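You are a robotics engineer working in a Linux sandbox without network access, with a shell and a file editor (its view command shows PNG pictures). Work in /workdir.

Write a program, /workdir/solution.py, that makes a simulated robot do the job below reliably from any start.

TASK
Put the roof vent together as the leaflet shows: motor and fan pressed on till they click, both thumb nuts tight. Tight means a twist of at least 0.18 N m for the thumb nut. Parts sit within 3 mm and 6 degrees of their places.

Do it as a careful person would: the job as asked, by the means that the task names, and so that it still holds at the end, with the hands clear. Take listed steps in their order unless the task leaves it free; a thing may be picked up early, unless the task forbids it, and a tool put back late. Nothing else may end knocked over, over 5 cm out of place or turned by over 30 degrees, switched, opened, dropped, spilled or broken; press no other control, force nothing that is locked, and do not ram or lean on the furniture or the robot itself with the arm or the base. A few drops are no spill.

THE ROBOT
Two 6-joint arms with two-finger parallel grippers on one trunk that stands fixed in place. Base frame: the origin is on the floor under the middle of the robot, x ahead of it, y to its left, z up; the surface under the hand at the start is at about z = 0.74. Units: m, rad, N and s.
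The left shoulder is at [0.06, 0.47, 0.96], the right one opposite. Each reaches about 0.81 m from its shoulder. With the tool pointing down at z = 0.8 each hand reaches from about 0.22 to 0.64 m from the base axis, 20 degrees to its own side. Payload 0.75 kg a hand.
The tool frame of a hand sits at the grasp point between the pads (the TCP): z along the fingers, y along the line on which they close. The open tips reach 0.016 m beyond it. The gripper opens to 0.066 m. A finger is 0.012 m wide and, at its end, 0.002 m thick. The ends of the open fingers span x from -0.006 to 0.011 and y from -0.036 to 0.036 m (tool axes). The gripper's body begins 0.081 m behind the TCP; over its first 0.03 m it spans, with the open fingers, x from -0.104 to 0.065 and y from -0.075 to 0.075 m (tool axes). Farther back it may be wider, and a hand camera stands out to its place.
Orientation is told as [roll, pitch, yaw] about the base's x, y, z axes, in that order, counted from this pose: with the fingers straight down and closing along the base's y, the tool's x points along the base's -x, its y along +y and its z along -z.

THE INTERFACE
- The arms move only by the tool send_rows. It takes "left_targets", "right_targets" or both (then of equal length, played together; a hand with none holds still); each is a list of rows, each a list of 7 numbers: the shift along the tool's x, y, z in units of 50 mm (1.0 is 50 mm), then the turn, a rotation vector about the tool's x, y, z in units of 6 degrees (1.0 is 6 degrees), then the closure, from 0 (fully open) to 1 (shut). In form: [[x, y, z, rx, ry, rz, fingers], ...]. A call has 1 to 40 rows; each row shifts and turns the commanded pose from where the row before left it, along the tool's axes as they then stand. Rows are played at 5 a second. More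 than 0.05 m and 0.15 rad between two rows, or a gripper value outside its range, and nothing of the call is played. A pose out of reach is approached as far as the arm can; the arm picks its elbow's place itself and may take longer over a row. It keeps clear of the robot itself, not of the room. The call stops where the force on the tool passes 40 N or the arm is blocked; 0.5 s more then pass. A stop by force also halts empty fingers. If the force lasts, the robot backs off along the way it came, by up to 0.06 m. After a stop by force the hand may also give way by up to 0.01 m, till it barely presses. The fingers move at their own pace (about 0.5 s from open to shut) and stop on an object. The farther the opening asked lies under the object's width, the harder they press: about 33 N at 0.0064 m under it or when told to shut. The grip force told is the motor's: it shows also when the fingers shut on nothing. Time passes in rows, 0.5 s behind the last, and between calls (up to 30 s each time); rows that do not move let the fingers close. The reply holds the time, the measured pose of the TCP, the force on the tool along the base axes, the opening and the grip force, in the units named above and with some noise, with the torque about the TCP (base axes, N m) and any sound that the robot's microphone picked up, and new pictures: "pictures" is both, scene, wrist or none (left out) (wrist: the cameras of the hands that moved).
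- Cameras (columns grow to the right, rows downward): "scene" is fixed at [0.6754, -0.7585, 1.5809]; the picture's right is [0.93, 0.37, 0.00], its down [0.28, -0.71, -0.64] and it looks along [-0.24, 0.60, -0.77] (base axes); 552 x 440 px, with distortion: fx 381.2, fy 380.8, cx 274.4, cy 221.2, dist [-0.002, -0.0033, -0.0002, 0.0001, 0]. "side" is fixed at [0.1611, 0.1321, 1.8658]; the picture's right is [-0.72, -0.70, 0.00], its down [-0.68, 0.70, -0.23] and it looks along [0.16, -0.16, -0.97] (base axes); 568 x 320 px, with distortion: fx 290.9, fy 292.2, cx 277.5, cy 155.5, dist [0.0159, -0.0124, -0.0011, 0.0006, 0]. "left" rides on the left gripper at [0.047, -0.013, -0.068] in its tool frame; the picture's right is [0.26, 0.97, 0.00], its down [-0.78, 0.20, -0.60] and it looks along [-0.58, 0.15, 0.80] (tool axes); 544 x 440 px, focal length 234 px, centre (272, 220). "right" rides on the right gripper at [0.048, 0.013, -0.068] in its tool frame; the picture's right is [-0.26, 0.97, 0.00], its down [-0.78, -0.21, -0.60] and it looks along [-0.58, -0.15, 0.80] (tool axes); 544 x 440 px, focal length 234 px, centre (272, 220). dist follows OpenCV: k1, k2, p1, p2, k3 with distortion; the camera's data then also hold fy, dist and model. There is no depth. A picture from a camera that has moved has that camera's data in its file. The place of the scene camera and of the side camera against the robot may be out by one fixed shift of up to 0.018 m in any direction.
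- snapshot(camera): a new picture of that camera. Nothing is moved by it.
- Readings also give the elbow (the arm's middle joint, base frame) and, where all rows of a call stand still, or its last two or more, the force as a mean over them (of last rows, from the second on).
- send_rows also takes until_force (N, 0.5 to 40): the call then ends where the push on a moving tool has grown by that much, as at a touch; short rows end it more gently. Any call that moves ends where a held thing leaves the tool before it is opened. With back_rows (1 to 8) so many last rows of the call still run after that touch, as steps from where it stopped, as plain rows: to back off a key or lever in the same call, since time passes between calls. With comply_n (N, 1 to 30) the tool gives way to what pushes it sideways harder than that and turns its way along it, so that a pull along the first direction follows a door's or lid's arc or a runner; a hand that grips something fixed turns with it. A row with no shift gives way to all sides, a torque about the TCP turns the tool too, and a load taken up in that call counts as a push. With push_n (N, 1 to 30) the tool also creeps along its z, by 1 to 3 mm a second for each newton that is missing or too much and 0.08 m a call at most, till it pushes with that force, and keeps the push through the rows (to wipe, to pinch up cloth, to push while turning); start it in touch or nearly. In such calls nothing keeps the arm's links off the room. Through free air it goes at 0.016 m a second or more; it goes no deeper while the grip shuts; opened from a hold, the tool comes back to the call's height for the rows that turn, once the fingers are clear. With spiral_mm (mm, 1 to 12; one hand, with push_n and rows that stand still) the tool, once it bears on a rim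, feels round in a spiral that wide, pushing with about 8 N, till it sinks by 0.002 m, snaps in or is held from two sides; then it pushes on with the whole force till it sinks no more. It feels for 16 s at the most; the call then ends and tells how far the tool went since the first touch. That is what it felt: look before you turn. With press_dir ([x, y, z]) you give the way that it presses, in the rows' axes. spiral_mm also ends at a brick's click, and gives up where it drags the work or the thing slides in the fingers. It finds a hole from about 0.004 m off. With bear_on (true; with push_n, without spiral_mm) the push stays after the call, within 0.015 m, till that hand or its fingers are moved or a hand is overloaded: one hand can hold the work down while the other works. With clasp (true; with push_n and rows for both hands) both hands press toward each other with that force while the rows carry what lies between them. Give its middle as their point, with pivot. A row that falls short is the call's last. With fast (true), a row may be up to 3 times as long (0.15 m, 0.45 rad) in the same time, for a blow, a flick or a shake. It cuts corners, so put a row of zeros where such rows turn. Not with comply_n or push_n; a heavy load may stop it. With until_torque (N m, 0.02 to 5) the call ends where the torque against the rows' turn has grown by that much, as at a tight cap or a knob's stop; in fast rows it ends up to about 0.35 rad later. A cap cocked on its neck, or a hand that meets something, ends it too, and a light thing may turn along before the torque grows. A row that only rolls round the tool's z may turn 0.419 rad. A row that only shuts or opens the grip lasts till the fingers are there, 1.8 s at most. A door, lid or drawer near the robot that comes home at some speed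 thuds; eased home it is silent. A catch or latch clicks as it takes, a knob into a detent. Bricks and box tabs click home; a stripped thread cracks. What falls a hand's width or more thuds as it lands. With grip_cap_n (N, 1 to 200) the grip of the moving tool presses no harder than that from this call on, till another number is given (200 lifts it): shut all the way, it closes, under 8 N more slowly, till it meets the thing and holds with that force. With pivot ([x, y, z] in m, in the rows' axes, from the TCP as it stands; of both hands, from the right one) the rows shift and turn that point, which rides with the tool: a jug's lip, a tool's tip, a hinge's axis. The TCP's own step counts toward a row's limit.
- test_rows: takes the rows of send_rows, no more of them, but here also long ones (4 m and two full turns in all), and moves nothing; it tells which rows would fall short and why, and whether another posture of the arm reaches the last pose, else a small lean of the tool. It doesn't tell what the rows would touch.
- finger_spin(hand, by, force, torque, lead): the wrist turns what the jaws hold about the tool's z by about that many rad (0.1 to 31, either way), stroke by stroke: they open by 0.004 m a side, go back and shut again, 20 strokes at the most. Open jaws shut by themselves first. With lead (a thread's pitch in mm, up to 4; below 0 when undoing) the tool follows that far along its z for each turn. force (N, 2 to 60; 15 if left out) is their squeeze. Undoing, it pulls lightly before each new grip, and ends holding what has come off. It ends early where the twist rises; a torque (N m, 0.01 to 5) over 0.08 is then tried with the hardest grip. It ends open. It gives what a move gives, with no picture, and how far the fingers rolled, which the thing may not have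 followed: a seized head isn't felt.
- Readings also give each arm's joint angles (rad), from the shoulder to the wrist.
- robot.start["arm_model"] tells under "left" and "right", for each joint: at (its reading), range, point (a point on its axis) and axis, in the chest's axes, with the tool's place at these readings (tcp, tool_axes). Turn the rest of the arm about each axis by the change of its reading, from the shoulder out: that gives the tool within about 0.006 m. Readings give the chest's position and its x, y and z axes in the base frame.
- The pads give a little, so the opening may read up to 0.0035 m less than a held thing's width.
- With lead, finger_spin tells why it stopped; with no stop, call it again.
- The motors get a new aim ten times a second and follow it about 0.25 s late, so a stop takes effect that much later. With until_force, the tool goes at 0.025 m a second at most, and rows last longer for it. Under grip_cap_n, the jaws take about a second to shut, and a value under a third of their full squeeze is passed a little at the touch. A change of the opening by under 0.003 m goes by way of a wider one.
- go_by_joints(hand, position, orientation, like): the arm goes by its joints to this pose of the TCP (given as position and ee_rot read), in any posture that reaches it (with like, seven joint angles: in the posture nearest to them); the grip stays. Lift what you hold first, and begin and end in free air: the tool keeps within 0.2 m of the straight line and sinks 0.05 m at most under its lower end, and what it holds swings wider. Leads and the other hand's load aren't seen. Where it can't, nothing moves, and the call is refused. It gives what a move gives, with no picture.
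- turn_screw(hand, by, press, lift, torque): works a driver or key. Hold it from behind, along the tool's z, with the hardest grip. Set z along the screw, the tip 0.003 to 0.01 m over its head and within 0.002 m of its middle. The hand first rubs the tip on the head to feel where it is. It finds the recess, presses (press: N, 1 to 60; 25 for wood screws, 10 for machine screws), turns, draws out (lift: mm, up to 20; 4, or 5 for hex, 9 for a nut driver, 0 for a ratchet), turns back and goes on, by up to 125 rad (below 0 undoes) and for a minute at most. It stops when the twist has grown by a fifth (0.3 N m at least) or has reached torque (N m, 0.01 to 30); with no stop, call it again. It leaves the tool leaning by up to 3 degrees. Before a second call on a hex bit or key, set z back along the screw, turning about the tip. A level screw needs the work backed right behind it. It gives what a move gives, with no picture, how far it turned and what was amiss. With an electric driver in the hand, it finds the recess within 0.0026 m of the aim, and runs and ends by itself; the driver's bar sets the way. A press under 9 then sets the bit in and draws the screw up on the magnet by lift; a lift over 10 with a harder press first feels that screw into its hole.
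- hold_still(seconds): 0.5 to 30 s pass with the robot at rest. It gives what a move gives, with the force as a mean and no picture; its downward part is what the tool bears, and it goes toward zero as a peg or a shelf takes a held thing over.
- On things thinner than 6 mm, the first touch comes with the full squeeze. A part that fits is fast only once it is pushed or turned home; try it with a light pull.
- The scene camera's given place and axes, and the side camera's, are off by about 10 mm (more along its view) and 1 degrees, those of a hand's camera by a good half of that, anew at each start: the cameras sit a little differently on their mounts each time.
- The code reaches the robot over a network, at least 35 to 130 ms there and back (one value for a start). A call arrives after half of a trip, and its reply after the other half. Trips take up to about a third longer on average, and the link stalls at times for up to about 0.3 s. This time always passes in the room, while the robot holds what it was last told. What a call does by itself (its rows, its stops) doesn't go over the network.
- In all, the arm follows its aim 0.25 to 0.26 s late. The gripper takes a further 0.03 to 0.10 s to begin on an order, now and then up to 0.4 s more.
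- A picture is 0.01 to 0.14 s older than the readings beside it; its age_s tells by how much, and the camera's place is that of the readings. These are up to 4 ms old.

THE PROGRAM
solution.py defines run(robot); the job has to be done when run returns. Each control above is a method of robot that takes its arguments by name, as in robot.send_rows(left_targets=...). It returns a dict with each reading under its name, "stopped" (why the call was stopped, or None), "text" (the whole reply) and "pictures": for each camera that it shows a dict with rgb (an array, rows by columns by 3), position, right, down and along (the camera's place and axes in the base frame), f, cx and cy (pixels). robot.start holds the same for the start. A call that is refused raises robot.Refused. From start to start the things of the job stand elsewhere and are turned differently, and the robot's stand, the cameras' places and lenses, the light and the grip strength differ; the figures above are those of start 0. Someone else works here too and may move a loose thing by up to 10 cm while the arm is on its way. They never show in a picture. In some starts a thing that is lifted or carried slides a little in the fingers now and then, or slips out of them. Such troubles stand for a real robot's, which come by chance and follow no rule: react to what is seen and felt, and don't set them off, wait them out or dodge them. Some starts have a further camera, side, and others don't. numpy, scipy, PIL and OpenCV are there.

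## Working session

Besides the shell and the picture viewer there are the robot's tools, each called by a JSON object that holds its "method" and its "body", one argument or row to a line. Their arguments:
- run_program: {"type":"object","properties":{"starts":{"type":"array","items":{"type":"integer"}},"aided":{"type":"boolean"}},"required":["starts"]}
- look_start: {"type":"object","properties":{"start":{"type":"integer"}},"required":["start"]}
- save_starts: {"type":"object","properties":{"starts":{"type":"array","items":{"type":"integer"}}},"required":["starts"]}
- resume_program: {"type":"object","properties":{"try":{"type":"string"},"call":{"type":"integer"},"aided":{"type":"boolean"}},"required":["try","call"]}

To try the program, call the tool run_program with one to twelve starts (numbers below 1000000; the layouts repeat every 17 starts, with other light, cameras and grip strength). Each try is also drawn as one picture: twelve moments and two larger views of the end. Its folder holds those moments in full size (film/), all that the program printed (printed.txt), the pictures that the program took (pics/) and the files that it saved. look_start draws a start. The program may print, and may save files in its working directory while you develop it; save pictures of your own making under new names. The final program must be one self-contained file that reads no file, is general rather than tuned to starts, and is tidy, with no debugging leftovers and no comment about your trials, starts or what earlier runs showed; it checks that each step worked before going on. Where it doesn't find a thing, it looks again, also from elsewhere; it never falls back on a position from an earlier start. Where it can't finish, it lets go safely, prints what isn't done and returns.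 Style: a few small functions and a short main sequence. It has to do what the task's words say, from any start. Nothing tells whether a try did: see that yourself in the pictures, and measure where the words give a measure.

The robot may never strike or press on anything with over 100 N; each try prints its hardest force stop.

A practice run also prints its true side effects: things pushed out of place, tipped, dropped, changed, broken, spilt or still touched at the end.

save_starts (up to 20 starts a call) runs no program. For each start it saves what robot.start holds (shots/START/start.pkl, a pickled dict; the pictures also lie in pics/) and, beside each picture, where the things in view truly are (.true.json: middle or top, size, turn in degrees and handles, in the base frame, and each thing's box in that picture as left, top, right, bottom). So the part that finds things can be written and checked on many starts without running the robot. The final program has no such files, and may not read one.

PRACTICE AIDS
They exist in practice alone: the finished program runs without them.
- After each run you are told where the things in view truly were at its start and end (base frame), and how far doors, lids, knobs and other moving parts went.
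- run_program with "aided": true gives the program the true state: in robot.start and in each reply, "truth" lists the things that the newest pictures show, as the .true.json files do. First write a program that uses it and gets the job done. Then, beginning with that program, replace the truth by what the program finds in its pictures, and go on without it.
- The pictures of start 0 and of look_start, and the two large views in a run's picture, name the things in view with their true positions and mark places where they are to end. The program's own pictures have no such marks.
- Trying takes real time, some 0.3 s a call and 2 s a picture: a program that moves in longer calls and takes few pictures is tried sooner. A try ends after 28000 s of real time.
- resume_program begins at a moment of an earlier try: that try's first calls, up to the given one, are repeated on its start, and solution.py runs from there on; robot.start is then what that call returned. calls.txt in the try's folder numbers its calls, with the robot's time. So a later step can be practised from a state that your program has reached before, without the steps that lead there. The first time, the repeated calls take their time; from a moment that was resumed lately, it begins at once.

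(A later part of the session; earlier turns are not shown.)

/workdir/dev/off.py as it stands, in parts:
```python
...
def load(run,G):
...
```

```bash
cd /workdir; cat -n src/d_job.py | sed -n 290,530p; cat src/z_dev.py; cat dev/full.py; cat dev/ed.py
```

```text
   290	    def let_go(self):
   291	        """Puts back what is held, opens the hands and takes them up, clear of the parts."""
   292	        for arm in self.arms:
   293	            for part in [part for part in self.parts if part.known and part.parent is arm.hand]:
   294	                with contextlib.suppress(Trouble):
   295	                    if arm.hand.opening > WIDTH[part.kind] / 2:
   296	                        self.put_down(arm, part, part.origin)
   297	                part.stand(part.xy)
   298	            if arm.closure == 1:
   299	                arm.grip(arm.hand.opening + SPARE)
   300	            with contextlib.suppress(Trouble):
   301	                if arm.hand.pose()[2, 3] < TABLE + 0.2:
   302	                    arm.rise(0.06)
   303	
   304	    # ---- making room
   305	
   306	    def off_the_way(self, part, xy):
   307	        """The gap that the part would have at that place to the base on its way to the site."""
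   308	        return gap_to_line(xy, self.base.xy, self.site) - part.radius - self.base.radius
   309	
   310	    def plan_shift(self, part, suits=lambda foot: True):
   311	        """Like plan, for the way to a free place that suits, near the arms and out of the base's way."""
   312	        def room(xy):
   313	            return min(self.room(xy, part), self.off_the_way(part, xy) - 0.02, 2 * (xy[0] - part.radius - 0.25), 0.06)
   314	
   315	        spots = [np.array([x, y]) for x in np.arange(0.29, 0.56, 0.02) for y in np.arange(-0.56, 0.57, 0.02)]
   316	        spots = sorted((xy for xy in spots if room(xy) > 0.02), key=lambda xy: norm(xy - part.xy) + xy[0] - 5 * room(xy))
   317	        ends = list(itertools.islice(filter(suits, (np.r_[xy, TABLE] for xy in spots)), 30))
   318	        return ends and self.plan(part, part.pose()[:3, 3], ends)
   319	
   320	    def shift(self, part, plan=None):
   321	        """Moves the part to a better place on the table."""
   322	        plan = plan or self.plan_shift(part)
   323	        if not plan:
   324	            raise Trouble('there is no way to move the ' + part.kind)
   325	        arm, first, last, end = plan
   326	        note('SHIFT', part.kind, part.xy.round(3), end[:2].round(2), arm.side, 'lean', round(np.arcsin(-first[2, 0]) / DEG))  # DEV
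   327	        self.lift(arm, part, first)
   328	        self.put_down(arm, part, on_table(end[:2], yaw_of(last @ part.local)))
   329	
   330	    def stud(self, side):
   331	        return apply(self.base.pose(), np.array([side * STUD, 0, 0]))
   332	
   333	    def base_is_handy(self):
   334	        """Whether the base stands crosswise, with its middle in reach of both arms and each stud in reach of one."""
   335	        def reaches(arm, side, lean):
   336	            return arm.stretch(arm.tool(self.stud(side) + [0, 0, 0.17], lean)) < 0.99
   337	
   338	        return (abs(np.cos(self.base.yaw)) < 0.6 and all(reaches(arm, 0, 6 * DEG) for arm in self.arms)
   339	                and all(any(reaches(arm, side, 0) for arm in self.arms) for side in (-1, 1)))
   340	
   341	    def drag(self, base):
   342	        """Slides the pillar that is farther from its place at the site some way toward it."""
   343	        left = 1 if np.sin(base.yaw) > 0 else -1
   344	        ways = {side: np.r_[SITE + [0, STUD * side * left], TABLE] - self.stud(side) for side in (-1, 1)}
   345	        for side in sorted(ways, key=lambda side: -norm(ways[side])):
   346	            way = ways[side] * min(1, 0.1 / norm(ways[side]))
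   347	            plan = self.plan(base, self.stud(side), [self.stud(side) + way], hover=0)
   348	            if plan:
   349	                break
   350	        else:
   351	            raise Trouble('there is no way to move the base')
   352	        arm, first, *_ = plan
   353	        note('DRAG', arm.side, side, base.xy.round(3), round(base.yaw / DEG), way.round(3), 'lean', round(np.arcsin(-first[2, 0]) / DEG))  # DEV
   354	        self.pick(arm, base, first, np.array([side * STUD, 0, 0]))
   355	        here = arm.hand.pose()
   356	        swing = arm.heading(here[:3, 3] + way) - arm.heading(here[:3, 3])
   357	        arm.move(placed(pose(turn=(0, 0, swing)) @ here, here[:3, 3] + way), 0.05)
   358	        arm.play([arm.aim] * 4)
   359	        arm.grip(WIDTH['base'] + SPARE)
   360	        arm.rise(0.09)
   361	        self.find(base)
   362	
   363	    def bring_base(self):
   364	        """Clears a way for the base and slides it, by one pillar and the other, to where both arms reach it."""
   365	        for _ in range(12):
   366	            self.site = self.base.xy if self.base_is_handy() else SITE
   367	            for part in sorted(self.parts[1:], key=lambda part: -norm(part.xy - self.base.xy)):
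   368	                if part.known and (self.off_the_way(part, part.xy) < 0.025 or part.xy[0] < 0.26):
   369	                    self.attempt(self.shift, part)
   370	            if self.base_is_handy():
   371	                return
   372	            self.attempt(self.drag, self.base)
   373	        raise Trouble('the base would not come within reach')
   374	
   375	    # ---- putting together
   376	
   377	    def side_for(self, part):
   378	        """Where on the base the part goes: 0 is the post; of a pair, the left one takes the left stud."""
   379	        for twin in self.parts:
   380	            if twin.kind == part.kind and twin is not part:
   381	                away = -twin.local[0, 3] if twin in self.base.fitted else np.sin(self.base.yaw) * (part.xy - twin.xy)[1]
   382	                return 1 if away > 0 else -1
   383	        return 0
   384	
   385	    def plan_fit(self, part, side):
   386	        """Like plan, for the way to the part's seat; if there is none, the part is first moved to a better place."""
   387	        def way_from(foot, most=8, turn=None):
   388	            return self.plan(part, foot, [self.stud(side) + [0, 0, seat]], MOUTH[part.kind] - seat + HOVER, most, turn)
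   389	
   390	        seat = SEAT[part.kind]
   391	        for _ in range(3):
   392	            plan = way_from(part.pose()[:3, 3], 24, self.base.yaw - part.yaw if part.kind == 'dome' else None)
   393	            if plan:
   394	                return plan
   395	            self.shift(part, self.plan_shift(part, lambda foot: way_from(foot + [0.02, 0, 0])))
   396	        raise Trouble('the %s cannot be brought to its place' % part.kind)
   397	
   398	    def fit(self, part):
   399	        """Puts the part on its post or stud, feels that it is seated, and presses it home if it is to click."""
   400	        base, kind, side = self.base, part.kind, self.side_for(part)
   401	        mouth, seat = MOUTH[kind], SEAT[kind]
   402	        arm, first, last, _ = self.plan_fit(part, side)
   403	        local = inv(first) @ part.pose()
   404	        yaw = yaw_of(inv(base.pose()) @ last @ local)
   405	        yaw -= wrapped(yaw, np.pi) * (kind == 'dome')
   406	        note('FIT', kind, side, arm.side, 'lean', round(np.arcsin(-first[2, 0]) / DEG))  # DEV
   407	        self.travel(arm, base.pose() @ pose((side * STUD, 0, mouth + 0.02), (0, 0, yaw)) @ inv(local))
   408	        self.check(arm, base)
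   409	        self.lift(arm, part, first)
   410	        heard = len(arm.sounds)
   411	        for count in range(4):
   412	            aside = 0.8 * MM * np.sqrt(count) * np.array([np.cos(2.4 * count), np.sin(2.4 * count)])
   413	            place = pose((side * STUD + aside[0], aside[1], mouth), (0, 0, yaw))
   414	            depth = self.lower(arm, part, lambda: base.pose() @ place, [base] * (kind != 'dome'), mouth - seat + OVER)
   415	            note('  depth', round(depth / MM, 1), 'of', round((mouth - seat) / MM), [t for t in true_of(self.robot, kind) if t[0][2] > .755], true_of(self.robot, 'base'))  # DEV
   416	            if 'snap' in arm.sounds[heard:] or abs(mouth - depth - seat) < 4 * MM:
   417	                break
   418	            arm.rise(max(depth, 0) + 0.025)
   419	        else:
   420	            raise Trouble('the %s would not go on' % kind)
   421	        part.reset(base, pose((side * STUD, 0, seat), (0, 0, yaw_of(inv(base.pose()) @ part.pose()))),
   422	                   [MM] * 3 + [0.5 * DEG] * 3)
   423	        if kind in ('motor', 'fan'):
   424	            self.click(arm, part, heard)
   425	        self.release(arm, part)
   426	        if arm.sounds[heard:][-1:] == ['pop']:
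   427	            raise Trouble('the %s came loose again' % kind)
   428	        base.absorb(part)
   429	
   430	    def click(self, arm, part, heard):
   431	        """Presses the held part, harder each time, until it clicks."""
   432	        for force in range(4, 33, 4):
   433	            if arm.sounds[heard:][-1:] == ['snap']:
   434	                return
   435	            arm.press(force)
   436	        raise Trouble('the %s did not click' % part.kind)
   437	
   438	    def tighten(self, nut):
   439	        """Runs the nut down stroke by stroke until it holds against the twist asked, also from a fresh grip."""
   440	        def goal():
   441	            return placed(tool, nut.pose()[:3, 3] + [0, 0, GRIP['nut']]) @ pose(-PAD)
   442	
   443	        arm = min(self.arms, key=lambda arm: norm(nut.pose()[:3, 3] - arm.shoulder))
   444	        tool = arm.tool(nut.pose()[:3, 3])
   445	        tool = tool @ pose(turn=(0, 0, -STROKE - arm.spin * arm.joints_for(tool)[5]))
   446	        self.pick(arm, nut, goal())
   447	        twists = [self.stroke(arm, nut, 0)]
   448	        while len(twists) < 2 or min(twists[-2:]) < TIGHT:
   449	            if len(twists) > 13 or nut.local[2, 3] < NUT_HOME - 3 * MM:
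   450	                raise Trouble('a nut does not get tight')
   451	            arm.grip(WIDTH['nut'] + 0.016)
   452	            self.base.loosen([2 * MM, 2 * MM, 0, 0, 0, 1.5 * DEG])
   453	            arm.move(up(0.01) @ goal())
   454	            self.close_on(arm, nut, goal)
   455	            twists.append(self.stroke(arm, nut, twists[-1]))
   456	            note('  stroke', np.round(twists[-1], 2), round(np.median(arm.idle or [0]), 3), round(nut.local[2, 3] / MM, 1), true_of(self.robot, 'nut'), true_of(self.robot, 'base'))  # DEV
   457	        self.release(arm, nut)
   458	        if nut.local[2, 3] < NUT_HOME + 2.5 * MM and 'crack' not in arm.sounds:
   459	            self.tight.append(nut)
   460	
   461	    def stroke(self, arm, nut, before):
   462	        """Turns the held nut till it is firm or the wrist is at its end; returns the twist that it bore."""
   463	        strains, careful = [], 4 * (before > 0.09)
   464	        while len(strains) < 20 and abs(arm.hand.opening - WIDTH['nut']) < 2.5 * MM:
   465	            start = arm.spin * arm.hand.joints[5]
   466	            free_run = (nut.local[2, 3] - NUT_HOME - 0.4 * MM) / PITCH * 2 * np.pi
   467	            if start > STROKE - 0.05:
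   468	                break
   469	            if careful or free_run < 0.25:
   470	                arm.roll(min(3 * DEG if careful else 12 * DEG, STROKE - start), 0.06)
   471	                careful = max(careful - 1, 0)
   472	            elif arm.roll(min(1.9, free_run, STROKE - start), 0.07, until_torque=0.15):
   473	                arm.idle.append(arm.twist)
   474	            else:
   475	                careful = 8
   476	            nut.local = up(-PITCH * (arm.spin * arm.hand.joints[5] - start) / (2 * np.pi)) @ nut.local
   477	            strain = arm.twist - np.median(arm.idle or [0.15])
   478	            note('   roll', round(arm.hand.joints[5] / DEG), round(arm.twist, 2), arm.hand.opening, arm.reply[arm.side + '_force'])  # DEV
   479	            if strain > FIRM:
   480	                return strain
   481	            if strain > 0.09:
   482	                strains, careful = strains + [strain], 4
   483	        return np.percentile(strains or [0], 75)
   484	
   485	    # ---- beginning and end
   486	
   487	    def get_ready(self):
   488	        """Finds all parts and brings the base to where it can be worked on."""
   489	        for arm in self.arms:
   490	            arm.jump(arm.rest)
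   491	        for arm in self.arms:
   492	            self.calibrate(arm)
   493	        self.survey(self.parts[1:])
   494	        save(self, 'survey')  # DEV
   495	        self.bring_base()
   496	        save(self, 'base')  # DEV
   497	
   498	    def withdraw(self):
   499	        with contextlib.suppress(Trouble, self.robot.Refused):
   500	            self.let_go()
   501	            for arm in self.arms:
   502	                self.travel(arm, arm.rest)
   503	
   504	    def left_to_do(self):
   505	        return (['fit the ' + part.kind for part in self.parts[1:] if part not in self.base.fitted]
   506	                + ['tighten a nut' for part in self.parts if part.kind == 'nut' and part not in self.tight])
   507	
   508	
   509	def run(robot):
   510	    job = Job(robot)
   511	    job.start0 = robot.start  # DEV
   512	    try:
   513	        job.get_ready()
   514	        for part in job.parts[1:]:
   515	            job.attempt(job.fit, part)
   516	            save(job, 'step%d' % len(job.base.fitted))  # DEV
   517	        for nut in job.parts[-2:]:
   518	            job.attempt(job.tighten, nut)
   519	    except (Trouble, robot.Refused) as trouble:
   520	        print('Stopped:', trouble)
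   521	    job.withdraw()
   522	    print('Not done: ' + ', '.join(job.left_to_do()) if job.left_to_do() else 'The vent is put together.')


# ---- development harness (not part of the final program)
import pickle, time, re
np.set_printoptions(suppress=True, linewidth=170)
LOG = []
final_run = run
NOTES = open('notes.txt', 'w')
def note(*a): print('#%d' % (len(LOG) - 1), *a, file=NOTES, flush=True)
class Logged:
    def __init__(s, robot): s._r = robot; s.start = robot.start; s.Refused = robot.Refused; s.keep('start', {}, robot.start); s.truth = robot.start.get('truth')
    def keep(s, name, kw, r):
        r = dict(r); r['pictures'] = {k: dict(p, rgb=cv2.imencode('.png', np.asarray(p['rgb']))[1]) for k, p in r.get('pictures', {}).items()}
        LOG.append((name, kw, r))
    def __getattr__(s, name):
        def call(**kw):
            r = getattr(s._r, name)(**kw); s.keep(name, kw, r)
            if r.get('truth'): s.truth = r['truth']
            ex = [l for l in r['text'].split('\n') if l and not re.match(r'(left|right)[_ ](pos|ee|force|mean|ft|grip|finger|elbow|joint)|stops so far|chest|time|pic|truth|taken', l)]
            if ex: note(name, ' | '.join(ex)[:600])
            return r
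        return call
def shot(view, things, tag):
    k = len(LOG) - 1; p = list(LOG[k][2]['pictures'].values())[0]; im = cv2.imdecode(p['rgb'], 1)[..., ::-1] if p['rgb'].ndim < 3 else p['rgb'][..., ::-1]
    im = cv2.resize(np.uint8(255 * (im / 255.) ** .7), None, fx=2, fy=2, interpolation=cv2.INTER_CUBIC)
    for t in things:
        for u, v in (view.outline(t, t.pose())[1] + .5) * 2 - .5: cv2.circle(im, (int(u * 16), int(v * 16)), 14, (0, 0, 255), -1, cv2.LINE_AA, 4)
    cv2.imwrite('o%03d_%s_%s.jpg' % (k, tag, things[0].kind), im)
def true_of(robot, name): return [(t['centre'], t['yaw'], t['tilt'], t['foot_top_z'][0]) for t in robot.truth or [] if t['name'].endswith(name)]
def run(robot):
    import traceback
    try: main(Logged(robot))
    except Exception: note(traceback.format_exc()); print(traceback.format_exc()[-300:])
    finally: pickle.dump(LOG, open('log.pkl', 'wb'))

def save(job, name):
    fr = job.belief.frames; idx = lambda f: None if f is None else fr.index(f)
    st = dict(call=len(LOG) - 1, cov=job.belief.cov.copy(), frames=[dict({k: v for k, v in vars(f).items() if k not in ('belief', 'fingers', 'parent', 'fitted')}, parent=idx(f.parent), fitted=[idx(p) for p in getattr(f, 'fitted', [])]) for f in fr],
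              arms=[{k: v for k, v in vars(a).items() if k in ('aim', 'closure', 'doubt', 'adrift', 'sounds', 'idle')} for a in job.arms], start=job.start0, site=getattr(job, 'site', None))
    pickle.dump(st, open('state_%s.pkl' % name, 'wb')); note('SAVED', name)
def load(robot, path):
    st = pickle.load(open(path, 'rb')); now = robot.start; robot.start = st['start']; job = new_job(robot); fr = job.belief.frames
    job.belief.cov = st['cov']; job.site = st['site']
    for f, d in zip(fr, st['frames']):
        for k, v in d.items():
            setattr(f, k, v)
        f.parent = None if d['parent'] is None else fr[d['parent']]; f.fitted = [fr[i] for i in d['fitted']]
    for a, d in zip(job.arms, st['arms']): vars(a).update(d); a.note(now)
    return job
def new_job(robot):
    job = Job(robot); job.start0 = robot.start; return job
def build(job):
    for part in job.parts[1:]:
        if part not in job.base.fitted: job.attempt(job.fit, part); save(job, 'step%d' % len(job.base.fitted))
    for nut in job.parts[-2:]: job.attempt(job.tighten, nut)
    job.withdraw(); print('left', job.left_to_do())
def main(robot): final_run(robot)
A,B,C,D='src/a_model.py','src/b_view.py','src/c_arm.py','src/d_job.py'
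def rep(f,a,b,n=1):
    s=open(f).read(); assert s.count(a)>=1,(f,a); assert n==0 or s.count(a)==n,(a,s.count(a)); open(f,'w').write(s.replace(a,b))
def between(f,a,b,new):
    s=open(f).read(); i=s.index(a); j=s.index(b,i) if b else len(s); open(f,'w').write(s[:i]+new+s[j:])
```

```bash
cd /workdir; ls runs | tail -20; cat dev/tr.py dev/moved.py dev/sum.sh dev/off.py dev/cal2.py
```

```text
027_start2
028_start0
028_start14
028_start3
028_start5
029_start14
030_start14
030_start7
031_start0
031_start14
031_start3
031_start7
031_start8
032_start0
033_start103
033_start104
033_start109
033_start113
033_start114
033_start115
import sys,pickle
run,name,a,b=sys.argv[1],sys.argv[2],int(sys.argv[3]),int(sys.argv[4])
L=pickle.load(open('runs/%s/log.pkl'%run,'rb'))
N={}
for l in open('runs/%s/notes.txt'%run):
    w=l.split()
    if w and w[0][0]=='#' and (w[1] in('width','held','depth') or w[1]=='sight' and w[2]==name): N.setdefault(int(w[0][1:]),[]).append(' '.join(w[1:])[:60])
for k in range(a,b):
    t=[(x['centre'],x['yaw'],x['tilt']) for x in L[k][2].get('truth') or [] if x['name'].endswith(name)]
    if t or k in N: print(k,str(t).replace(',','') if t else '',*N.get(k,[]))
"""list jumps of things between successive truths that are not near a hand's grip"""
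import sys,pickle,numpy as np
for run in sys.argv[1:]:
    L=pickle.load(open('runs/%s/log.pkl'%run,'rb')); tr=[int(l.split()[0][1:]) for l in open('runs/%s/notes.txt'%run) if 'TROUBLE' in l]
    for k in tr:
        line=next(l for l in open('runs/%s/notes.txt'%run) if l.startswith('#%d TROUBLE'%k)); kind=line.split(' the ')[1].split()[0] if 'is not where' in line else line.split()[3]
        seq=[]
        for j in range(max(0,k-40),min(k+3,len(L))):
            t=str([([round(c*1e3) for c in x['centre']],round(x['yaw']),x['tilt']) for x in L[j][2].get('truth') or [] if x['name'].endswith(kind)]).replace(',','').replace('[','').replace(']','')
            if t and (not seq or seq[-1][1]!=t): seq.append((j,t))
        print(run[4:],k,line.split('TROUBLE')[1].strip()[:45],'|',*['%d:%s'%s for s in seq[-4:]])
#!/bin/bash
# sum.sh RUN : key lines
grep -E 'SHIFT|DRAG|FIT|TROUBLE|depth|stroke|heard|found' runs/$1/notes.txt | sed -E 's/, / /g; s/\[\(//g; s/\)\]//g; s/send_rows //' | cut -c1-${2:-150}
"""offline access to logged pictures with the current src"""
import sys,pickle,os
def env(srcdir='src'):
    src=''.join(open('/workdir/%s/%s'%(srcdir,f)).read() for f in ('a_model.py','b_view.py','c_arm.py','d_job.py'))
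    G=dict(LOG=[0],note=lambda*a:None,shot=lambda*a:None,save=lambda*a:None,true_of=lambda*a:[])
    exec(compile(src,'sol','exec'),G); return G
def load(run,G):
    import cv2
    L=pickle.load(open('/workdir/runs/%s/log.pkl'%run,'rb'))
    def dec(r): r=dict(r); r['pictures']={k:dict(p,rgb=cv2.imdecode(p['rgb'],1)) for k,p in r.get('pictures',{}).items()}; return r
    class R: start=dec(L[0][2]); Refused=OSError
    job=G['Job'](R())
    def view(k):
        r=dec(L[k][2]); side=list(r['pictures'])[0]; arm=job.arms[side=='right']; arm.note(r); arm.snapshot=lambda:r['pictures'][side]; return arm,job.view(arm)
    return L,job,view
import sys,numpy as np; sys.path.insert(0,'/workdir/dev'); import off
np.set_printoptions(suppress=True,linewidth=170); G=off.env(); globals().update({k:G[k] for k in ('DEG','on_table','placed','TABLE','norm','yaw_of')})
for run in sys.argv[1:]:
    L,job,view=off.load(run,G); base=job.base
    T={x['name'].split()[-1]:x for x in L[0][2]['truth']}
    last=max(int(l.split()[0][1:]) for l in open('/workdir/runs/%s/notes.txt'%run) if 'calibrate' in l)
    for k in [k for k in range(1,last+1) if L[k][2].get('pictures')]:
        arm,v=view(k)
        if arm.doubt==1 and not getattr(arm,'f',0): v.fit({f:v.match(f,f.pose(),45).pose for f in arm.hand.fingers}); arm.f=1; first=True
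        else: first=False
        if first or (run.endswith('113') and arm.side=='right'):
            out=[]
            for s in v.spots(base)[:4]:
                r=v.search(base,on_table(s[:2]),10); w=min(('base','dome'),key=lambda n:norm(s[:2]-T[n]['centre'][:2])); d=norm(r.pose[:2,3]-T[w]['centre'][:2])
                out.append('%s+%.0f c%.2f s%.2f e%.0f'%(w if d<.08 else 'none',d*1e3,s[2],r.score,r.evidence))
            print(run[4:],k,arm.side,' | '.join(out))
```

```bash
cd /workdir; d=$(ls -d runs/033_start103*); grep -n "stroke\|TROUBLE" $d/notes.txt | cut -c1-260 | head -40
```

```text
744:#1046   stroke 0.0 0.054 99.2 [([0.366, 0.072, 0.847], -149.0, 0, 0.839), ([0.389, -0.091, 0.848], -78.0, 0, 0.841)] [([0.378, -0.009, 0.794], -82.0, 0, 0.74)]
751:#1056   stroke 0.0 0.057 98.4 [([0.371, 0.079, 0.847], -103.0, 0, 0.839), ([0.387, -0.085, 0.849], -81.0, 0, 0.841)] [([0.379, -0.003, 0.795], -84.0, 0, 0.74)]
758:#1066   stroke 0.0 0.058 97.5 [([0.374, 0.085, 0.846], 1.0, 0, 0.839), ([0.386, -0.079, 0.848], -82.0, 0, 0.841)] [([0.38, 0.003, 0.795], -86.0, 0, 0.74)]
766:#1077   stroke 0.0 0.06 96.6 [([0.379, 0.092, 0.846], 151.0, 1, 0.838), ([0.386, -0.072, 0.849], -84.0, 0, 0.841)] [([0.382, 0.01, 0.795], -87.0, 0, 0.74)]
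773:#1087   stroke 0.0 0.063 95.8 [([0.379, 0.099, 0.844], -92.0, 0, 0.836), ([0.386, -0.065, 0.848], -84.0, 0, 0.841)] [([0.383, 0.017, 0.795], -88.0, 0, 0.74)]
798:#1118   stroke 0.0 0.063 94.9 [([0.38, 0.1, 0.844], -19.0, 0, 0.837), ([0.385, -0.064, 0.849], -84.0, 0, 0.841)] [([0.383, 0.019, 0.795], -88.0, 0, 0.74)]
833:#1155   stroke 0.28 0.063 94.1 [([0.386, 0.102, 0.842], 81.0, 0, 0.835), ([0.385, -0.062, 0.848], -86.0, 0, 0.841)] [([0.385, 0.02, 0.794], -90.0, 0, 0.74)]
839:#1161 TROUBLE tighten nut the base is not where it was
869:#1202   stroke 0.36 0.063 94.0 [([0.38, 0.118, 0.843], 94.0, 0, 0.835), ([0.441, -0.034, 0.848], -64.0, 0, 0.841)] [([0.41, 0.042, 0.795], -68.0, 0, 0.74)]
903:#1247   stroke 0.0 0.089 99.2 [([0.379, 0.119, 0.842], 93.0, 0, 0.835), ([0.438, -0.034, 0.847], 39.0, 0, 0.839)] [([0.409, 0.042, 0.794], -69.0, 0, 0.74)]
911:#1256   stroke 0.0 0.08 98.4 [([0.38, 0.117, 0.842], 93.0, 0, 0.835), ([0.438, -0.036, 0.846], 83.0, 0, 0.838)] [([0.409, 0.041, 0.795], -69.0, 0, 0.74)]
918:#1265   stroke 0.0 0.08 97.5 [([0.381, 0.113, 0.842], 93.0, 0, 0.835), ([0.441, -0.04, 0.845], 131.0, 0, 0.838)] [([0.411, 0.036, 0.795], -69.0, 0, 0.74)]
925:#1274   stroke 0.0 0.08 96.6 [([0.384, 0.104, 0.842], 94.0, 0, 0.835), ([0.446, -0.047, 0.844], 173.0, 0, 0.837)] [([0.415, 0.028, 0.795], -68.0, 0, 0.74)]
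932:#1283   stroke 0.0 0.079 95.7 [([0.386, 0.103, 0.842], 94.0, 0, 0.835), ([0.447, -0.049, 0.843], -141.0, 0, 0.836)] [([0.416, 0.027, 0.794], -68.0, 0, 0.74)]
958:#1311   stroke 0.28 0.078 94.9 [([0.387, 0.102, 0.842], 93.0, 0, 0.835), ([0.444, -0.052, 0.842], -87.0, 0, 0.835)] [([0.415, 0.025, 0.794], -69.0, 0, 0.74)]
964:#1320   stroke 0.27 0.078 94.9 [([0.387, 0.101, 0.842], 92.0, 0, 0.835), ([0.442, -0.053, 0.843], -91.0, 0, 0.835)] [([0.415, 0.024, 0.795], -70.0, 0, 0.74)]
```

```bash
cd /workdir; cat > dev/calls.py <<'E'
import sys,pickle,numpy as np
np.set_printoptions(suppress=True,linewidth=200)
run,a,b=sys.argv[1],int(sys.argv[2]),int(sys.argv[3]); names=sys.argv[4:]
L=pickle.load(open('runs/%s/log.pkl'%run,'rb'))
for k in range(a,b):
    n,kw,r=L[k]
    side='left' if 'left_targets' in kw or kw.get('hand')=='left' else 'right'
    rows=np.array(kw.get(side+'_targets',[[0]*7]))
    t=[([round(c*1e3) for c in x['centre']],round(x['yaw'])) for x in r.get('truth') or [] if any(x['name'].endswith(m) for m in names)]
    if n=='test_rows': continue
    print(k,side[0],len(rows),(rows[:,:3].sum(0)*50).round(1),(rows[:,3:6].sum(0)*6).round(0),round(rows[-1,6],2),'|',(np.array(r[side+'_position'])*1e3).round(1),(np.array(r[side+'_ee_rot'][:2])*57.3).round(1),'j6',round(r[side+'_joint angles'][6]*57.3),'w',round(r[side+'_grip_width']*1e3,1),r[side+'_force'],str(t).replace(',','') if t else '')
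E
python3 dev/calls.py 033_start103 1030 1080 base nut;  python3 dev/calls.py 033_start103 1148 1162 base nut
```

```text
1030 l 1 [-0.8 -0.1  3. ] [ 0. -0.  0.] 0.27 | [357.9  62.4 871.5] [2.2 3.2] j6 158 w 48.6 [1.0, -0.7, 1.1] [([376 -15 794] -81) ([363 66 848] 112) ([389 -96 848] -77)]
1031 l 1 [-1.2 -2.3  2.9] [ 0. -0. -0.] 0.27 | [357.4  62.7 867.7] [2.2 3.2] j6 157 w 48.6 [1.0, -0.9, 1.3] [([376 -15 794] -81) ([363 66 848] 112) ([389 -96 848] -77)]
1032 l 1 [-0.1 -0.6  2. ] [ 0. -0. -1.] 0.27 | [357.1  62.6 865.8] [2.4 3.2] j6 157 w 48.6 [0.0, -0.9, 2.0] [([376 -15 794] -81) ([363 66 848] 112) ([389 -96 848] -77)]
1033 l 1 [-0.  0.  0.] [ 0. -0.  0.] 0.27 | [357.1  62.8 865.4] [2.4 3.1] j6 157 w 48.6 [0.4, -0.6, 1.8] [([376 -15 794] -81) ([363 66 848] 112) ([389 -96 848] -77)]
1034 l 2 [-0.  0.  0.] [ 0. -0.  0.] 1.0 | [357.5  63.2 864.8] [2.3 3. ] j6 158 w 26.5 [0.0, 0.5, 3.1] [([376 -15 794] -81) ([363 66 848] 112) ([389 -96 848] -77)]
1035 l 28 [ 0.2 -5.7  0. ] [  0.  -0. 109.] 1.0 | [361.6  60.6 864.2] [-3.7  1. ] j6 50 w 26.5 [0.3, -2.1, 1.9] [([377 -14 795] -80) ([362 67 848] 4) ([391 -95 848] -76)]
1036 l 28 [ 0.2 -5.7  0. ] [  0.  -0. 109.] 1.0 | [357.1  57.6 863.7] [-0.2 -3.8] j6 -59 w 26.5 [0.5, -1.0, 4.8] [([377 -14 794] -80) ([362 67 848] -107) ([391 -95 848] -76)]
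1037 l 25 [ 0.2 -5.1 -0. ] [ 0.  0. 98.] 1.0 | [355.4  62.4 863.5] [3.6 0.3] j6 -158 w 26.2 [0.5, -1.0, 6.5] [([377 -14 794] -80) ([362 67 848] 154) ([391 -95 848] -76)]
1038 l 2 [-0.  0.  0.] [ 0.  0. -0.] 0.36 | [355.7  62.1 863.1] [3.7 0.5] j6 -158 w 42.2 [0.4, -1.5, 0.7] [([377 -14 794] -80) ([362 67 848] 154) ([391 -95 848] -76)]
1039 l 40 [  0.2  -0.1 -12.2] [  -0.    0. -308.] 0.36 | [352.5  64.6 865.7] [2.7 2. ] j6 149 w 42.2 [-0.4, -0.9, -0.9] [([377 -14 794] -80) ([362 67 848] 166) ([391 -95 848] -76)]
1040 l 1 [-0.   0.  -0.3] [-0. -0. -8.] 0.36 | [352.7  64.5 865.9] [2.9 1.7] j6 157 w 42.2 [-0.7, 0.9, -0.8] [([377 -14 794] -80) ([362 67 848] 166) ([391 -95 848] -76)]
1041 l 1 [0. 0. 0.] [ 0.  0. -0.] 0.36 | [352.8  64.4 866.1] [2.9 1.7] j6 157 w 42.2 [-0.8, 1.1, -1.2] [([377 -14 794] -80) ([362 67 848] 166) ([391 -95 848] -76)]
1042 l 1 [ 1.6 -2.8  0.8] [ 0.  1. -1.] 0.36 | [355.3  62.9 866.4] [2.6 2.4] j6 158 w 42.2 [1.6, -2.1, -1.2] [([377 -14 794] -80) ([362 67 848] 166) ([391 -95 848] -76)]
1043 l 2 [-0. -0.  0.] [ 0. -0. -0.] 1.0 | [357.   63.4 866.3] [2.5 2.6] j6 158 w 26.2 [-0.2, -1.6, -0.2] [([376 -14 794] -80) ([362 67 848] 166) ([391 -94 848] -76)]
1044 l 28 [ 0.2 -5.7 -0. ] [ -0.  -0. 109.] 1.0 | [360.4  63.6 868.1] [-3.2  1.5] j6 49 w 26.2 [-1.6, 2.4, -0.3] [([375 -11 796] -80) ([362 70 849] 57) ([390 -92 849] -76)]
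1045 l 28 [ 0.2 -5.7  0. ] [ -0.  -0. 109.] 1.0 | [360.7  61.8 867.4] [-0.5 -3.5] j6 -59 w 26.2 [0.2, 0.8, -0.4] [([377 -10 796] -81) ([366 71 849] -51) ([390 -92 849] -78)]
1046 l 25 [ 0.2 -5.2  0. ] [-0.  0. 99.] 1.0 | [359.7  66.7 865.1] [3. 0.] j6 -158 w 26.2 [3.2, -1.8, 0.4] [([378 -9 794] -82) ([366 72 847] -149) ([389 -91 848] -78)]
1047 l 2 [0. 0. 0.] [ 0. -0.  0.] 0.36 | [358.7  64.2 865.1] [3.6 0.2] j6 -158 w 42.2 [2.7, -4.0, -0.1] [([378 -9 794] -82) ([366 72 847] -150) ([389 -91 848] -78)]
1048 l 40 [ 0.5 -0.  -0.1] [  -0.    0. -308.] 0.36 | [355.3  66.  865.4] [2.5 2.3] j6 149 w 42.2 [2.6, -4.1, -0.9] [([378 -9 794] -82) ([366 72 847] -150) ([389 -91 848] -78)]
1049 l 1 [-0.1  0.  -0. ] [-0. -0. -8.] 0.36 | [355.4  66.2 865.5] [2.7 1.9] j6 156 w 42.2 [2.6, -4.2, -1.5] [([378 -9 794] -82) ([366 72 847] -150) ([389 -91 848] -78)]
1050 l 1 [-0. -0.  0.] [-0.  0. -0.] 0.36 | [355.3  66.2 865.5] [2.8 1.9] j6 156 w 42.2 [2.8, -3.6, -0.8] [([378 -9 794] -82) ([366 72 847] -150) ([389 -91 848] -78)]
1051 l 1 [-1.  -6.5  0.9] [ 0.  1. -1.] 0.36 | [358.4  65.7 864.3] [2.4 2.7] j6 157 w 42.2 [3.0, -5.5, 0.4] [([378 -9 794] -82) ([366 72 847] -150) ([389 -91 848] -78)]
1052 l 1 [-1.1 -2.6 -0.1] [0. 0. 1.] 0.36 | [361.6  68.7 862.3] [2.4 2.8] j6 156 w 42.2 [3.5, -4.7, -1.7] [([378 -9 794] -82) ([366 72 847] -150) ([389 -91 848] -78)]
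1053 l 2 [-0.  0.  0.] [ 0. -0.  0.] 1.0 | [361.7  68.8 862.4] [2.4 2.8] j6 156 w 26.9 [3.8, -4.8, 0.4] [([378 -9 795] -82) ([366 72 847] -150) ([389 -90 848] -78)]
1054 l 28 [ 0.2 -5.7  0. ] [  0.   0. 109.] 1.0 | [362.5  70.4 863.4] [-3.2  1.4] j6 48 w 26.9 [-3.4, 3.1, 0.3] [([375 -4 795] -82) ([363 77 848] 102) ([387 -86 849] -78)]
1055 l 28 [ 0.2 -5.7 -0. ] [ -0.   0. 109.] 1.0 | [365.2  68.8 865.4] [ 0.  -3.5] j6 -61 w 26.9 [1.3, -1.6, -3.2] [([378 -3 797] -84) ([370 78 850] -6) ([388 -85 849] -80)]
1056 l 25 [ 0.2 -5.1 -0. ] [-0.  0. 97.] 1.0 | [364.3  73.8 862.1] [3.1 0. ] j6 -158 w 26.9 [2.5, 0.0, -1.3] [([379 -3 795] -84) ([371 79 847] -103) ([387 -85 849] -81)]
1057 l 2 [0. 0. 0.] [ 0. -0. -0.] 0.36 | [363.4  70.2 862.6] [3.7 0.5] j6 -158 w 41.8 [4.2, -3.1, -1.7] [([379 -3 794] -84) ([371 79 846] -103) ([387 -84 848] -80)]
1058 l 40 [ 0.5 -0.1 -0.4] [  -0.    0. -307.] 0.36 | [358.4  71.3 864.1] [2.2 2.4] j6 148 w 42.2 [2.6, -2.6, -1.6] [([379 -2 794] -84) ([370 79 846] -60) ([387 -84 848] -80)]
1059 l 1 [-0.1  0.  -0. ] [-0. -0. -8.] 0.36 | [358.3  72.4 864.6] [2.6 1.8] j6 156 w 42.2 [0.4, 0.1, -1.5] [([379 -2 794] -84) ([370 80 846] -48) ([387 -84 848] -80)]
1060 l 1 [ 0. -0.  0.] [ 0.  0. -0.] 0.36 | [358.1  72.8 864.7] [2.6 1.7] j6 156 w 42.2 [-0.2, 0.5, -1.8] [([379 -2 794] -84) ([370 80 846] -48) ([387 -84 848] -80)]
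1061 l 1 [-1.2 -6.   1.1] [ 0.  1. -1.] 0.36 | [362.1  72.  863.6] [2.5 2.7] j6 156 w 41.8 [3.5, -3.6, 0.0] [([379 -2 794] -84) ([370 80 846] -48) ([387 -84 848] -80)]
1062 l 1 [-2.  -2.6  0.1] [0. 0. 1.] 0.36 | [364.9  75.6 861. ] [2.2 3.2] j6 155 w 41.8 [4.1, -4.1, -1.1] [([379 -2 794] -84) ([370 80 846] -48) ([387 -84 848] -80)]
1063 l 2 [-0.  0. -0.] [ 0. -0. -0.] 1.0 | [364.7  77.  861. ] [2.3 2.9] j6 155 w 26.2 [2.7, -4.1, -0.3] [([378 -2 794] -84) ([369 80 846] -47) ([387 -83 848] -80)]
1064 l 28 [ 0.2 -5.7 -0. ] [  0.   0. 109.] 1.0 | [367.1  77.  864.1] [-3.4  1.1] j6 46 w 26.2 [-2.0, 2.3, -3.7] [([377 3 796] -84) ([368 83 849] -156) ([385 -80 849] -80)]
1065 l 28 [ 0.2 -5.7 -0. ] [ -0.   0. 109.] 1.0 | [367.5  75.5 864.1] [ 0.  -3.5] j6 -62 w 26.2 [-0.4, 1.3, -2.9] [([379 4 797] -85) ([372 85 849] 96) ([386 -79 849] -81)]
1066 l 24 [ 0.2 -5.   0. ] [ 0.  0. 96.] 1.0 | [367.2  80.2 861. ] [3.2 0.1] j6 -157 w 26.2 [2.0, 0.1, -1.3] [([380 3 795] -86) ([374 85 846] 1) ([386 -79 848] -82)]
1067 l 2 [0. 0. 0.] [0. 0. 0.] 0.36 | [366.1  77.3 860.9] [3.7 0.5] j6 -158 w 42.2 [2.5, -3.0, -0.7] [([380 3 794] -86) ([375 85 845] 1) ([386 -78 848] -82)]
1068 l 40 [ 0.7  0.  -0.9] [  -0.    0. -306.] 0.36 | [361.9  77.8 863.6] [2.2 2.7] j6 147 w 42.5 [3.6, -3.1, -2.2] [([380 5 794] -85) ([373 87 845] 86) ([387 -77 848] -81)]
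1069 l 1 [-0.1  0.  -0. ] [-0. -0. -8.] 0.36 | [362.   78.6 863.8] [2.5 2.1] j6 155 w 42.2 [2.3, -2.0, -1.3] [([380 5 794] -85) ([373 87 845] 99) ([387 -76 848] -81)]
1070 l 1 [ 1.8 -2.3  1.4] [ 0.  1. -1.] 0.36 | [363.1  77.5 863.7] [2.4 2.5] j6 156 w 42.2 [1.7, -3.3, 1.0] [([380 5 794] -85) ([373 87 845] 99) ([387 -76 848] -81)]
1071 l 1 [ 0. -0. -0.] [-0.  0.  0.] 0.36 | [363.1  77.5 863.7] [2.4 2.5] j6 156 w 42.2 [1.8, -1.3, 0.5] [([380 5 794] -85) ([373 87 845] 99) ([387 -76 848] -81)]
1072 l 1 [-2.5 -4.7  1. ] [0. 1. 1.] 0.36 | [365.7  80.3 858.5] [2.2 3.1] j6 155 w 42.2 [4.2, -4.8, -2.4] [([380 5 794] -85) ([373 87 845] 99) ([387 -76 848] -81)]
1073 l 1 [-1.1 -2.4 -3.2] [ 0.  0. -1.] 0.36 | [366.4  82.9 859.8] [2.2 2.7] j6 155 w 42.2 [1.2, -1.9, -1.4] [([380 5 794] -85) ([373 87 845] 99) ([387 -76 848] -81)]
1074 l 2 [-0.  0.  0.] [-0.  0. -0.] 1.0 | [367.5  84.5 860.1] [2.4 2.7] j6 155 w 26.5 [0.4, -0.7, -0.1] [([380 5 795] -85) ([372 87 846] 100) ([387 -76 848] -81)]
1075 l 28 [ 0.2 -5.7 -0. ] [ -0.  -0. 109.] 1.0 | [370.5  84.6 863.2] [-3.3  1.6] j6 46 w 26.2 [-3.8, 4.5, -4.6] [([378 10 796] -85) ([371 91 849] -7) ([385 -73 849] -81)]
1076 l 28 [ 0.2 -5.7  0. ] [  0.  -0. 109.] 1.0 | [370.5  82.4 863.8] [-0.3 -3.5] j6 -62 w 26.2 [0.3, 1.6, -2.4] [([381 11 797] -86) ([376 91 849] -115) ([386 -72 849] -83)]
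1077 l 24 [ 0.2 -5.   0. ] [ 0.  0. 96.] 1.0 | [372.1  86.7 860.8] [3.1 0. ] j6 -158 w 26.2 [3.6, -0.7, -1.1] [([382 10 795] -87) ([379 92 846] 151) ([386 -72 849] -84)]
1078 l 2 [0. 0. 0.] [ 0. -0.  0.] 0.36 | [370.8  83.9 861.3] [3.8 0.6] j6 -158 w 42.2 [3.9, -4.9, -1.1] [([382 10 794] -88) ([379 92 845] 150) ([386 -71 848] -84)]
1079 l 40 [ 0.8 -0.   1. ] [  -0.    0. -305.] 0.36 | [365.6  85.5 862.7] [2.2 2.4] j6 146 w 42.5 [3.0, -3.6, -1.8] [([382 12 794] -86) ([377 94 845] -149) ([387 -69 848] -83)]
1148 l 4 [ 0.  -0.6  0. ] [ 0.  0. 12.] 1.0 | [379.9  94.9 858.8] [ 2.6 -2. ] j6 -110 w 26.2 [-0.4, 2.1, 1.7] [([385 20 794] -90) ([386 102 842] 111) ([385 -62 848] -86)]
1149 l 4 [ 0.  -0.6  0. ] [ 0.  0. 12.] 1.0 | [379.9  95.4 858.8] [ 3.  -1.5] j6 -123 w 26.2 [1.4, 1.1, 3.5] [([385 20 794] -90) ([386 102 842] 98) ([385 -62 848] -86)]
1150 l 1 [ 0.  -0.2  0. ] [ 0. -0.  3.] 1.0 | [380.   95.5 858.8] [ 3.1 -1.4] j6 -125 w 26.2 [2.2, -1.0, 4.1] [([385 20 794] -90) ([386 102 842] 96) ([385 -62 848] -86)]
1151 l 1 [ 0.  -0.2  0. ] [ 0. -0.  3.] 1.0 | [379.9  95.6 858.8] [ 3.2 -1.2] j6 -129 w 26.2 [1.6, -1.1, 4.0] [([385 20 794] -90) ([386 102 842] 93) ([385 -62 848] -86)]
1152 l 1 [ 0.  -0.2  0. ] [-0. -0.  3.] 1.0 | [379.9  95.7 858.8] [ 3.2 -1. ] j6 -131 w 26.2 [2.7, -0.6, 3.4] [([385 20 794] -90) ([386 102 842] 90) ([385 -62 848] -86)]
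1153 l 1 [ 0.  -0.2  0. ] [-0. -0.  3.] 1.0 | [379.9  95.8 858.8] [ 3.3 -0.8] j6 -134 w 26.2 [2.7, -0.7, 3.9] [([385 20 794] -90) ([386 102 842] 87) ([385 -62 848] -86)]
1154 l 1 [ 0.  -0.2  0. ] [-0. -0.  3.] 1.0 | [379.9  95.9 858.8] [ 3.3 -0.7] j6 -137 w 26.2 [2.4, -1.1, 1.9] [([385 20 794] -90) ([386 102 842] 84) ([385 -62 848] -86)]
1155 l 1 [ 0.  -0.2  0. ] [0. 0. 3.] 1.0 | [380.1  96.  858.9] [ 3.4 -0.5] j6 -140 w 26.2 [1.2, 1.4, 1.3] [([385 20 794] -90) ([386 102 842] 81) ([385 -62 848] -86)]
1156 l 2 [0. 0. 0.] [0. 0. 0.] 0.36 | [380.2  96.1 858.9] [ 3.3 -0.3] j6 -141 w 41.8 [1.8, 0.6, 2.8] [([385 20 794] -90) ([386 102 842] 81) ([385 -62 848] -86)]
1157 l 39 [ 1.7  0.3 -6.6] [  -0.    0. -294.] 0.36 | [361.7  92.3 860.6] [3.  2.4] j6 152 w 41.8 [1.0, -5.3, -1.5] [([410 42 794] -67) ([378 118 842] 96) ([442 -33 848] -63)]
1158 l 1 [ -1.3 -10.    1.1] [ 1.  1. -2.] 0.36 | [379.4 104.5 861. ] [2.  2.5] j6 154 w 42.2 [2.8, -1.7, -0.9] [([410 42 794] -67) ([378 118 842] 96) ([442 -33 848] -63)]
1159 l 1 [4.8 7.4 2.6] [0. 1. 3.] 0.36 | [377.1  98.9 860.9] [1.9 3.4] j6 152 w 42.2 [1.3, -1.0, 0.0] [([410 42 794] -67) ([378 118 842] 96) ([442 -33 848] -63)]
1160 l 1 [0.4 1.1 2. ] [-0. -0. -1.] 0.36 | [376.7  98.  859.8] [1.8 3.6] j6 153 w 42.2 [2.6, -2.6, -0.1] [([410 42 794] -67) ([378 118 842] 96) ([442 -33 848] -63)]
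1161 l 1 [0. 0. 0.] [-0.  0.  0.] 0.36 | [376.1  97.6 859.6] [1.8 3.6] j6 153 w 42.2 [2.7, -1.8, 0.7] [([410 42 794] -67) ([378 118 842] 96) ([442 -33 848] -63)]
```

```bash
cd /workdir; ls runs/033_start103 | grep -v '^o' ; ls runs/033_start103 | grep -i 'dome' | head -30; ls runs/033_start103/film; python3 - <<'E'
import json,glob
f=sorted(glob.glob('shots/0/pics/*scene*.true.json'))
d=json.load(open(f[0]))
for t in (d if isinstance(d,list) else d.get('things',d)):
    if 'dome' in str(t) or 'screen' in str(t): print(t)
E
```

```text
calls.txt
film
film.png
log.pkl
notes.txt
pics
printed.txt
solution.py
state_base.pkl
state_step1.pkl
state_step2.pkl
state_step3.pkl
state_step4.pkl
state_step5.pkl
state_step6.pkl
state_step7.pkl
state_step8.pkl
state_survey.pkl
o801_check_dome.jpg
o803_check_dome.jpg
o812_check_dome.jpg
o816_check_dome.jpg
o818_check_dome.jpg
o830_check_dome.jpg
o832_check_dome.jpg
o838_check_dome.jpg
o842_check_dome.jpg
o845_check_dome.jpg
00_0s.png
01_52s.png
02_100s.png
03_173s.png
04_267s.png
05_408s.png
06_588s.png
07_723s.png
08_891s.png
09_1162s.png
10_1439s.png
11_1732s.png
{'name': 'fly screen', 'centre': [0.498, 0.261, 0.749], 'size': [0.114, 0.114, 0.018], 'yaw': 87.0, 'tilt': 0, 'foot_top_z': [0.74, 0.758], 'box': [317, 139, 352, 162]}
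{'name': 'vent dome', 'centre': [0.492, -0.404, 0.765], 'size': [0.21, 0.21, 0.05], 'yaw': -122.0, 'tilt': 0, 'foot_top_z': [0.74, 0.79], 'box': [213, 280, 304, 367]}
```

```bash
cd /workdir; cat dev/mont.py; python3 - <<'E'
import pickle,cv2,numpy as np
L=pickle.load(open('runs/033_start103/log.pkl','rb'))
ims=[]
for k in (801,845,1161):
    p=list(L[k][2]['pictures'].values())[0]; im=cv2.imdecode(p['rgb'],1)[...,::-1]; ims.append(im)
p=L[0][2]['pictures']['scene']; im=cv2.imdecode(p['rgb'],1)[...,::-1]
t=[x for x in L[0][2]['truth'] if 'dome' in x['name']][0]; print(t)
cv2.imwrite('view/a.png',np.hstack(ims))
E
```

```text
import sys, cv2, numpy as np
def mont(ims, out, cols=3, scale=1.0, labels=None):
    ims=[cv2.imread(i) if isinstance(i,str) else i for i in ims]
    if scale!=1: ims=[cv2.resize(i,None,fx=scale,fy=scale,interpolation=cv2.INTER_AREA if scale<1 else cv2.INTER_CUBIC) for i in ims]
    H=max(i.shape[0] for i in ims); W=max(i.shape[1] for i in ims)
    cs=[]
    for k,i in enumerate(ims):
        c=np.zeros((H,W,3),np.uint8); c[:i.shape[0],:i.shape[1]]=i
        if labels: cv2.putText(c,str(labels[k]),(4,16),0,0.5,(0,255,255),1)
        cs.append(c)
    while len(cs)%cols: cs.append(np.zeros((H,W,3),np.uint8))
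    cv2.imwrite(out,np.vstack([np.hstack(cs[i:i+cols]) for i in range(0,len(cs),cols)]))
if __name__=='__main__':
    out,cols,scale=sys.argv[1],int(sys.argv[2]),float(sys.argv[3]); f=sys.argv[4:]
    mont(f,out,cols,scale,[x.split('/')[-1][:-4] for x in f])
{'name': 'vent dome', 'centre': [0.665, -0.328, 0.765], 'size': [0.21, 0.21, 0.05], 'yaw': -177.0, 'tilt': 0, 'foot_top_z': [0.74, 0.79]}
```

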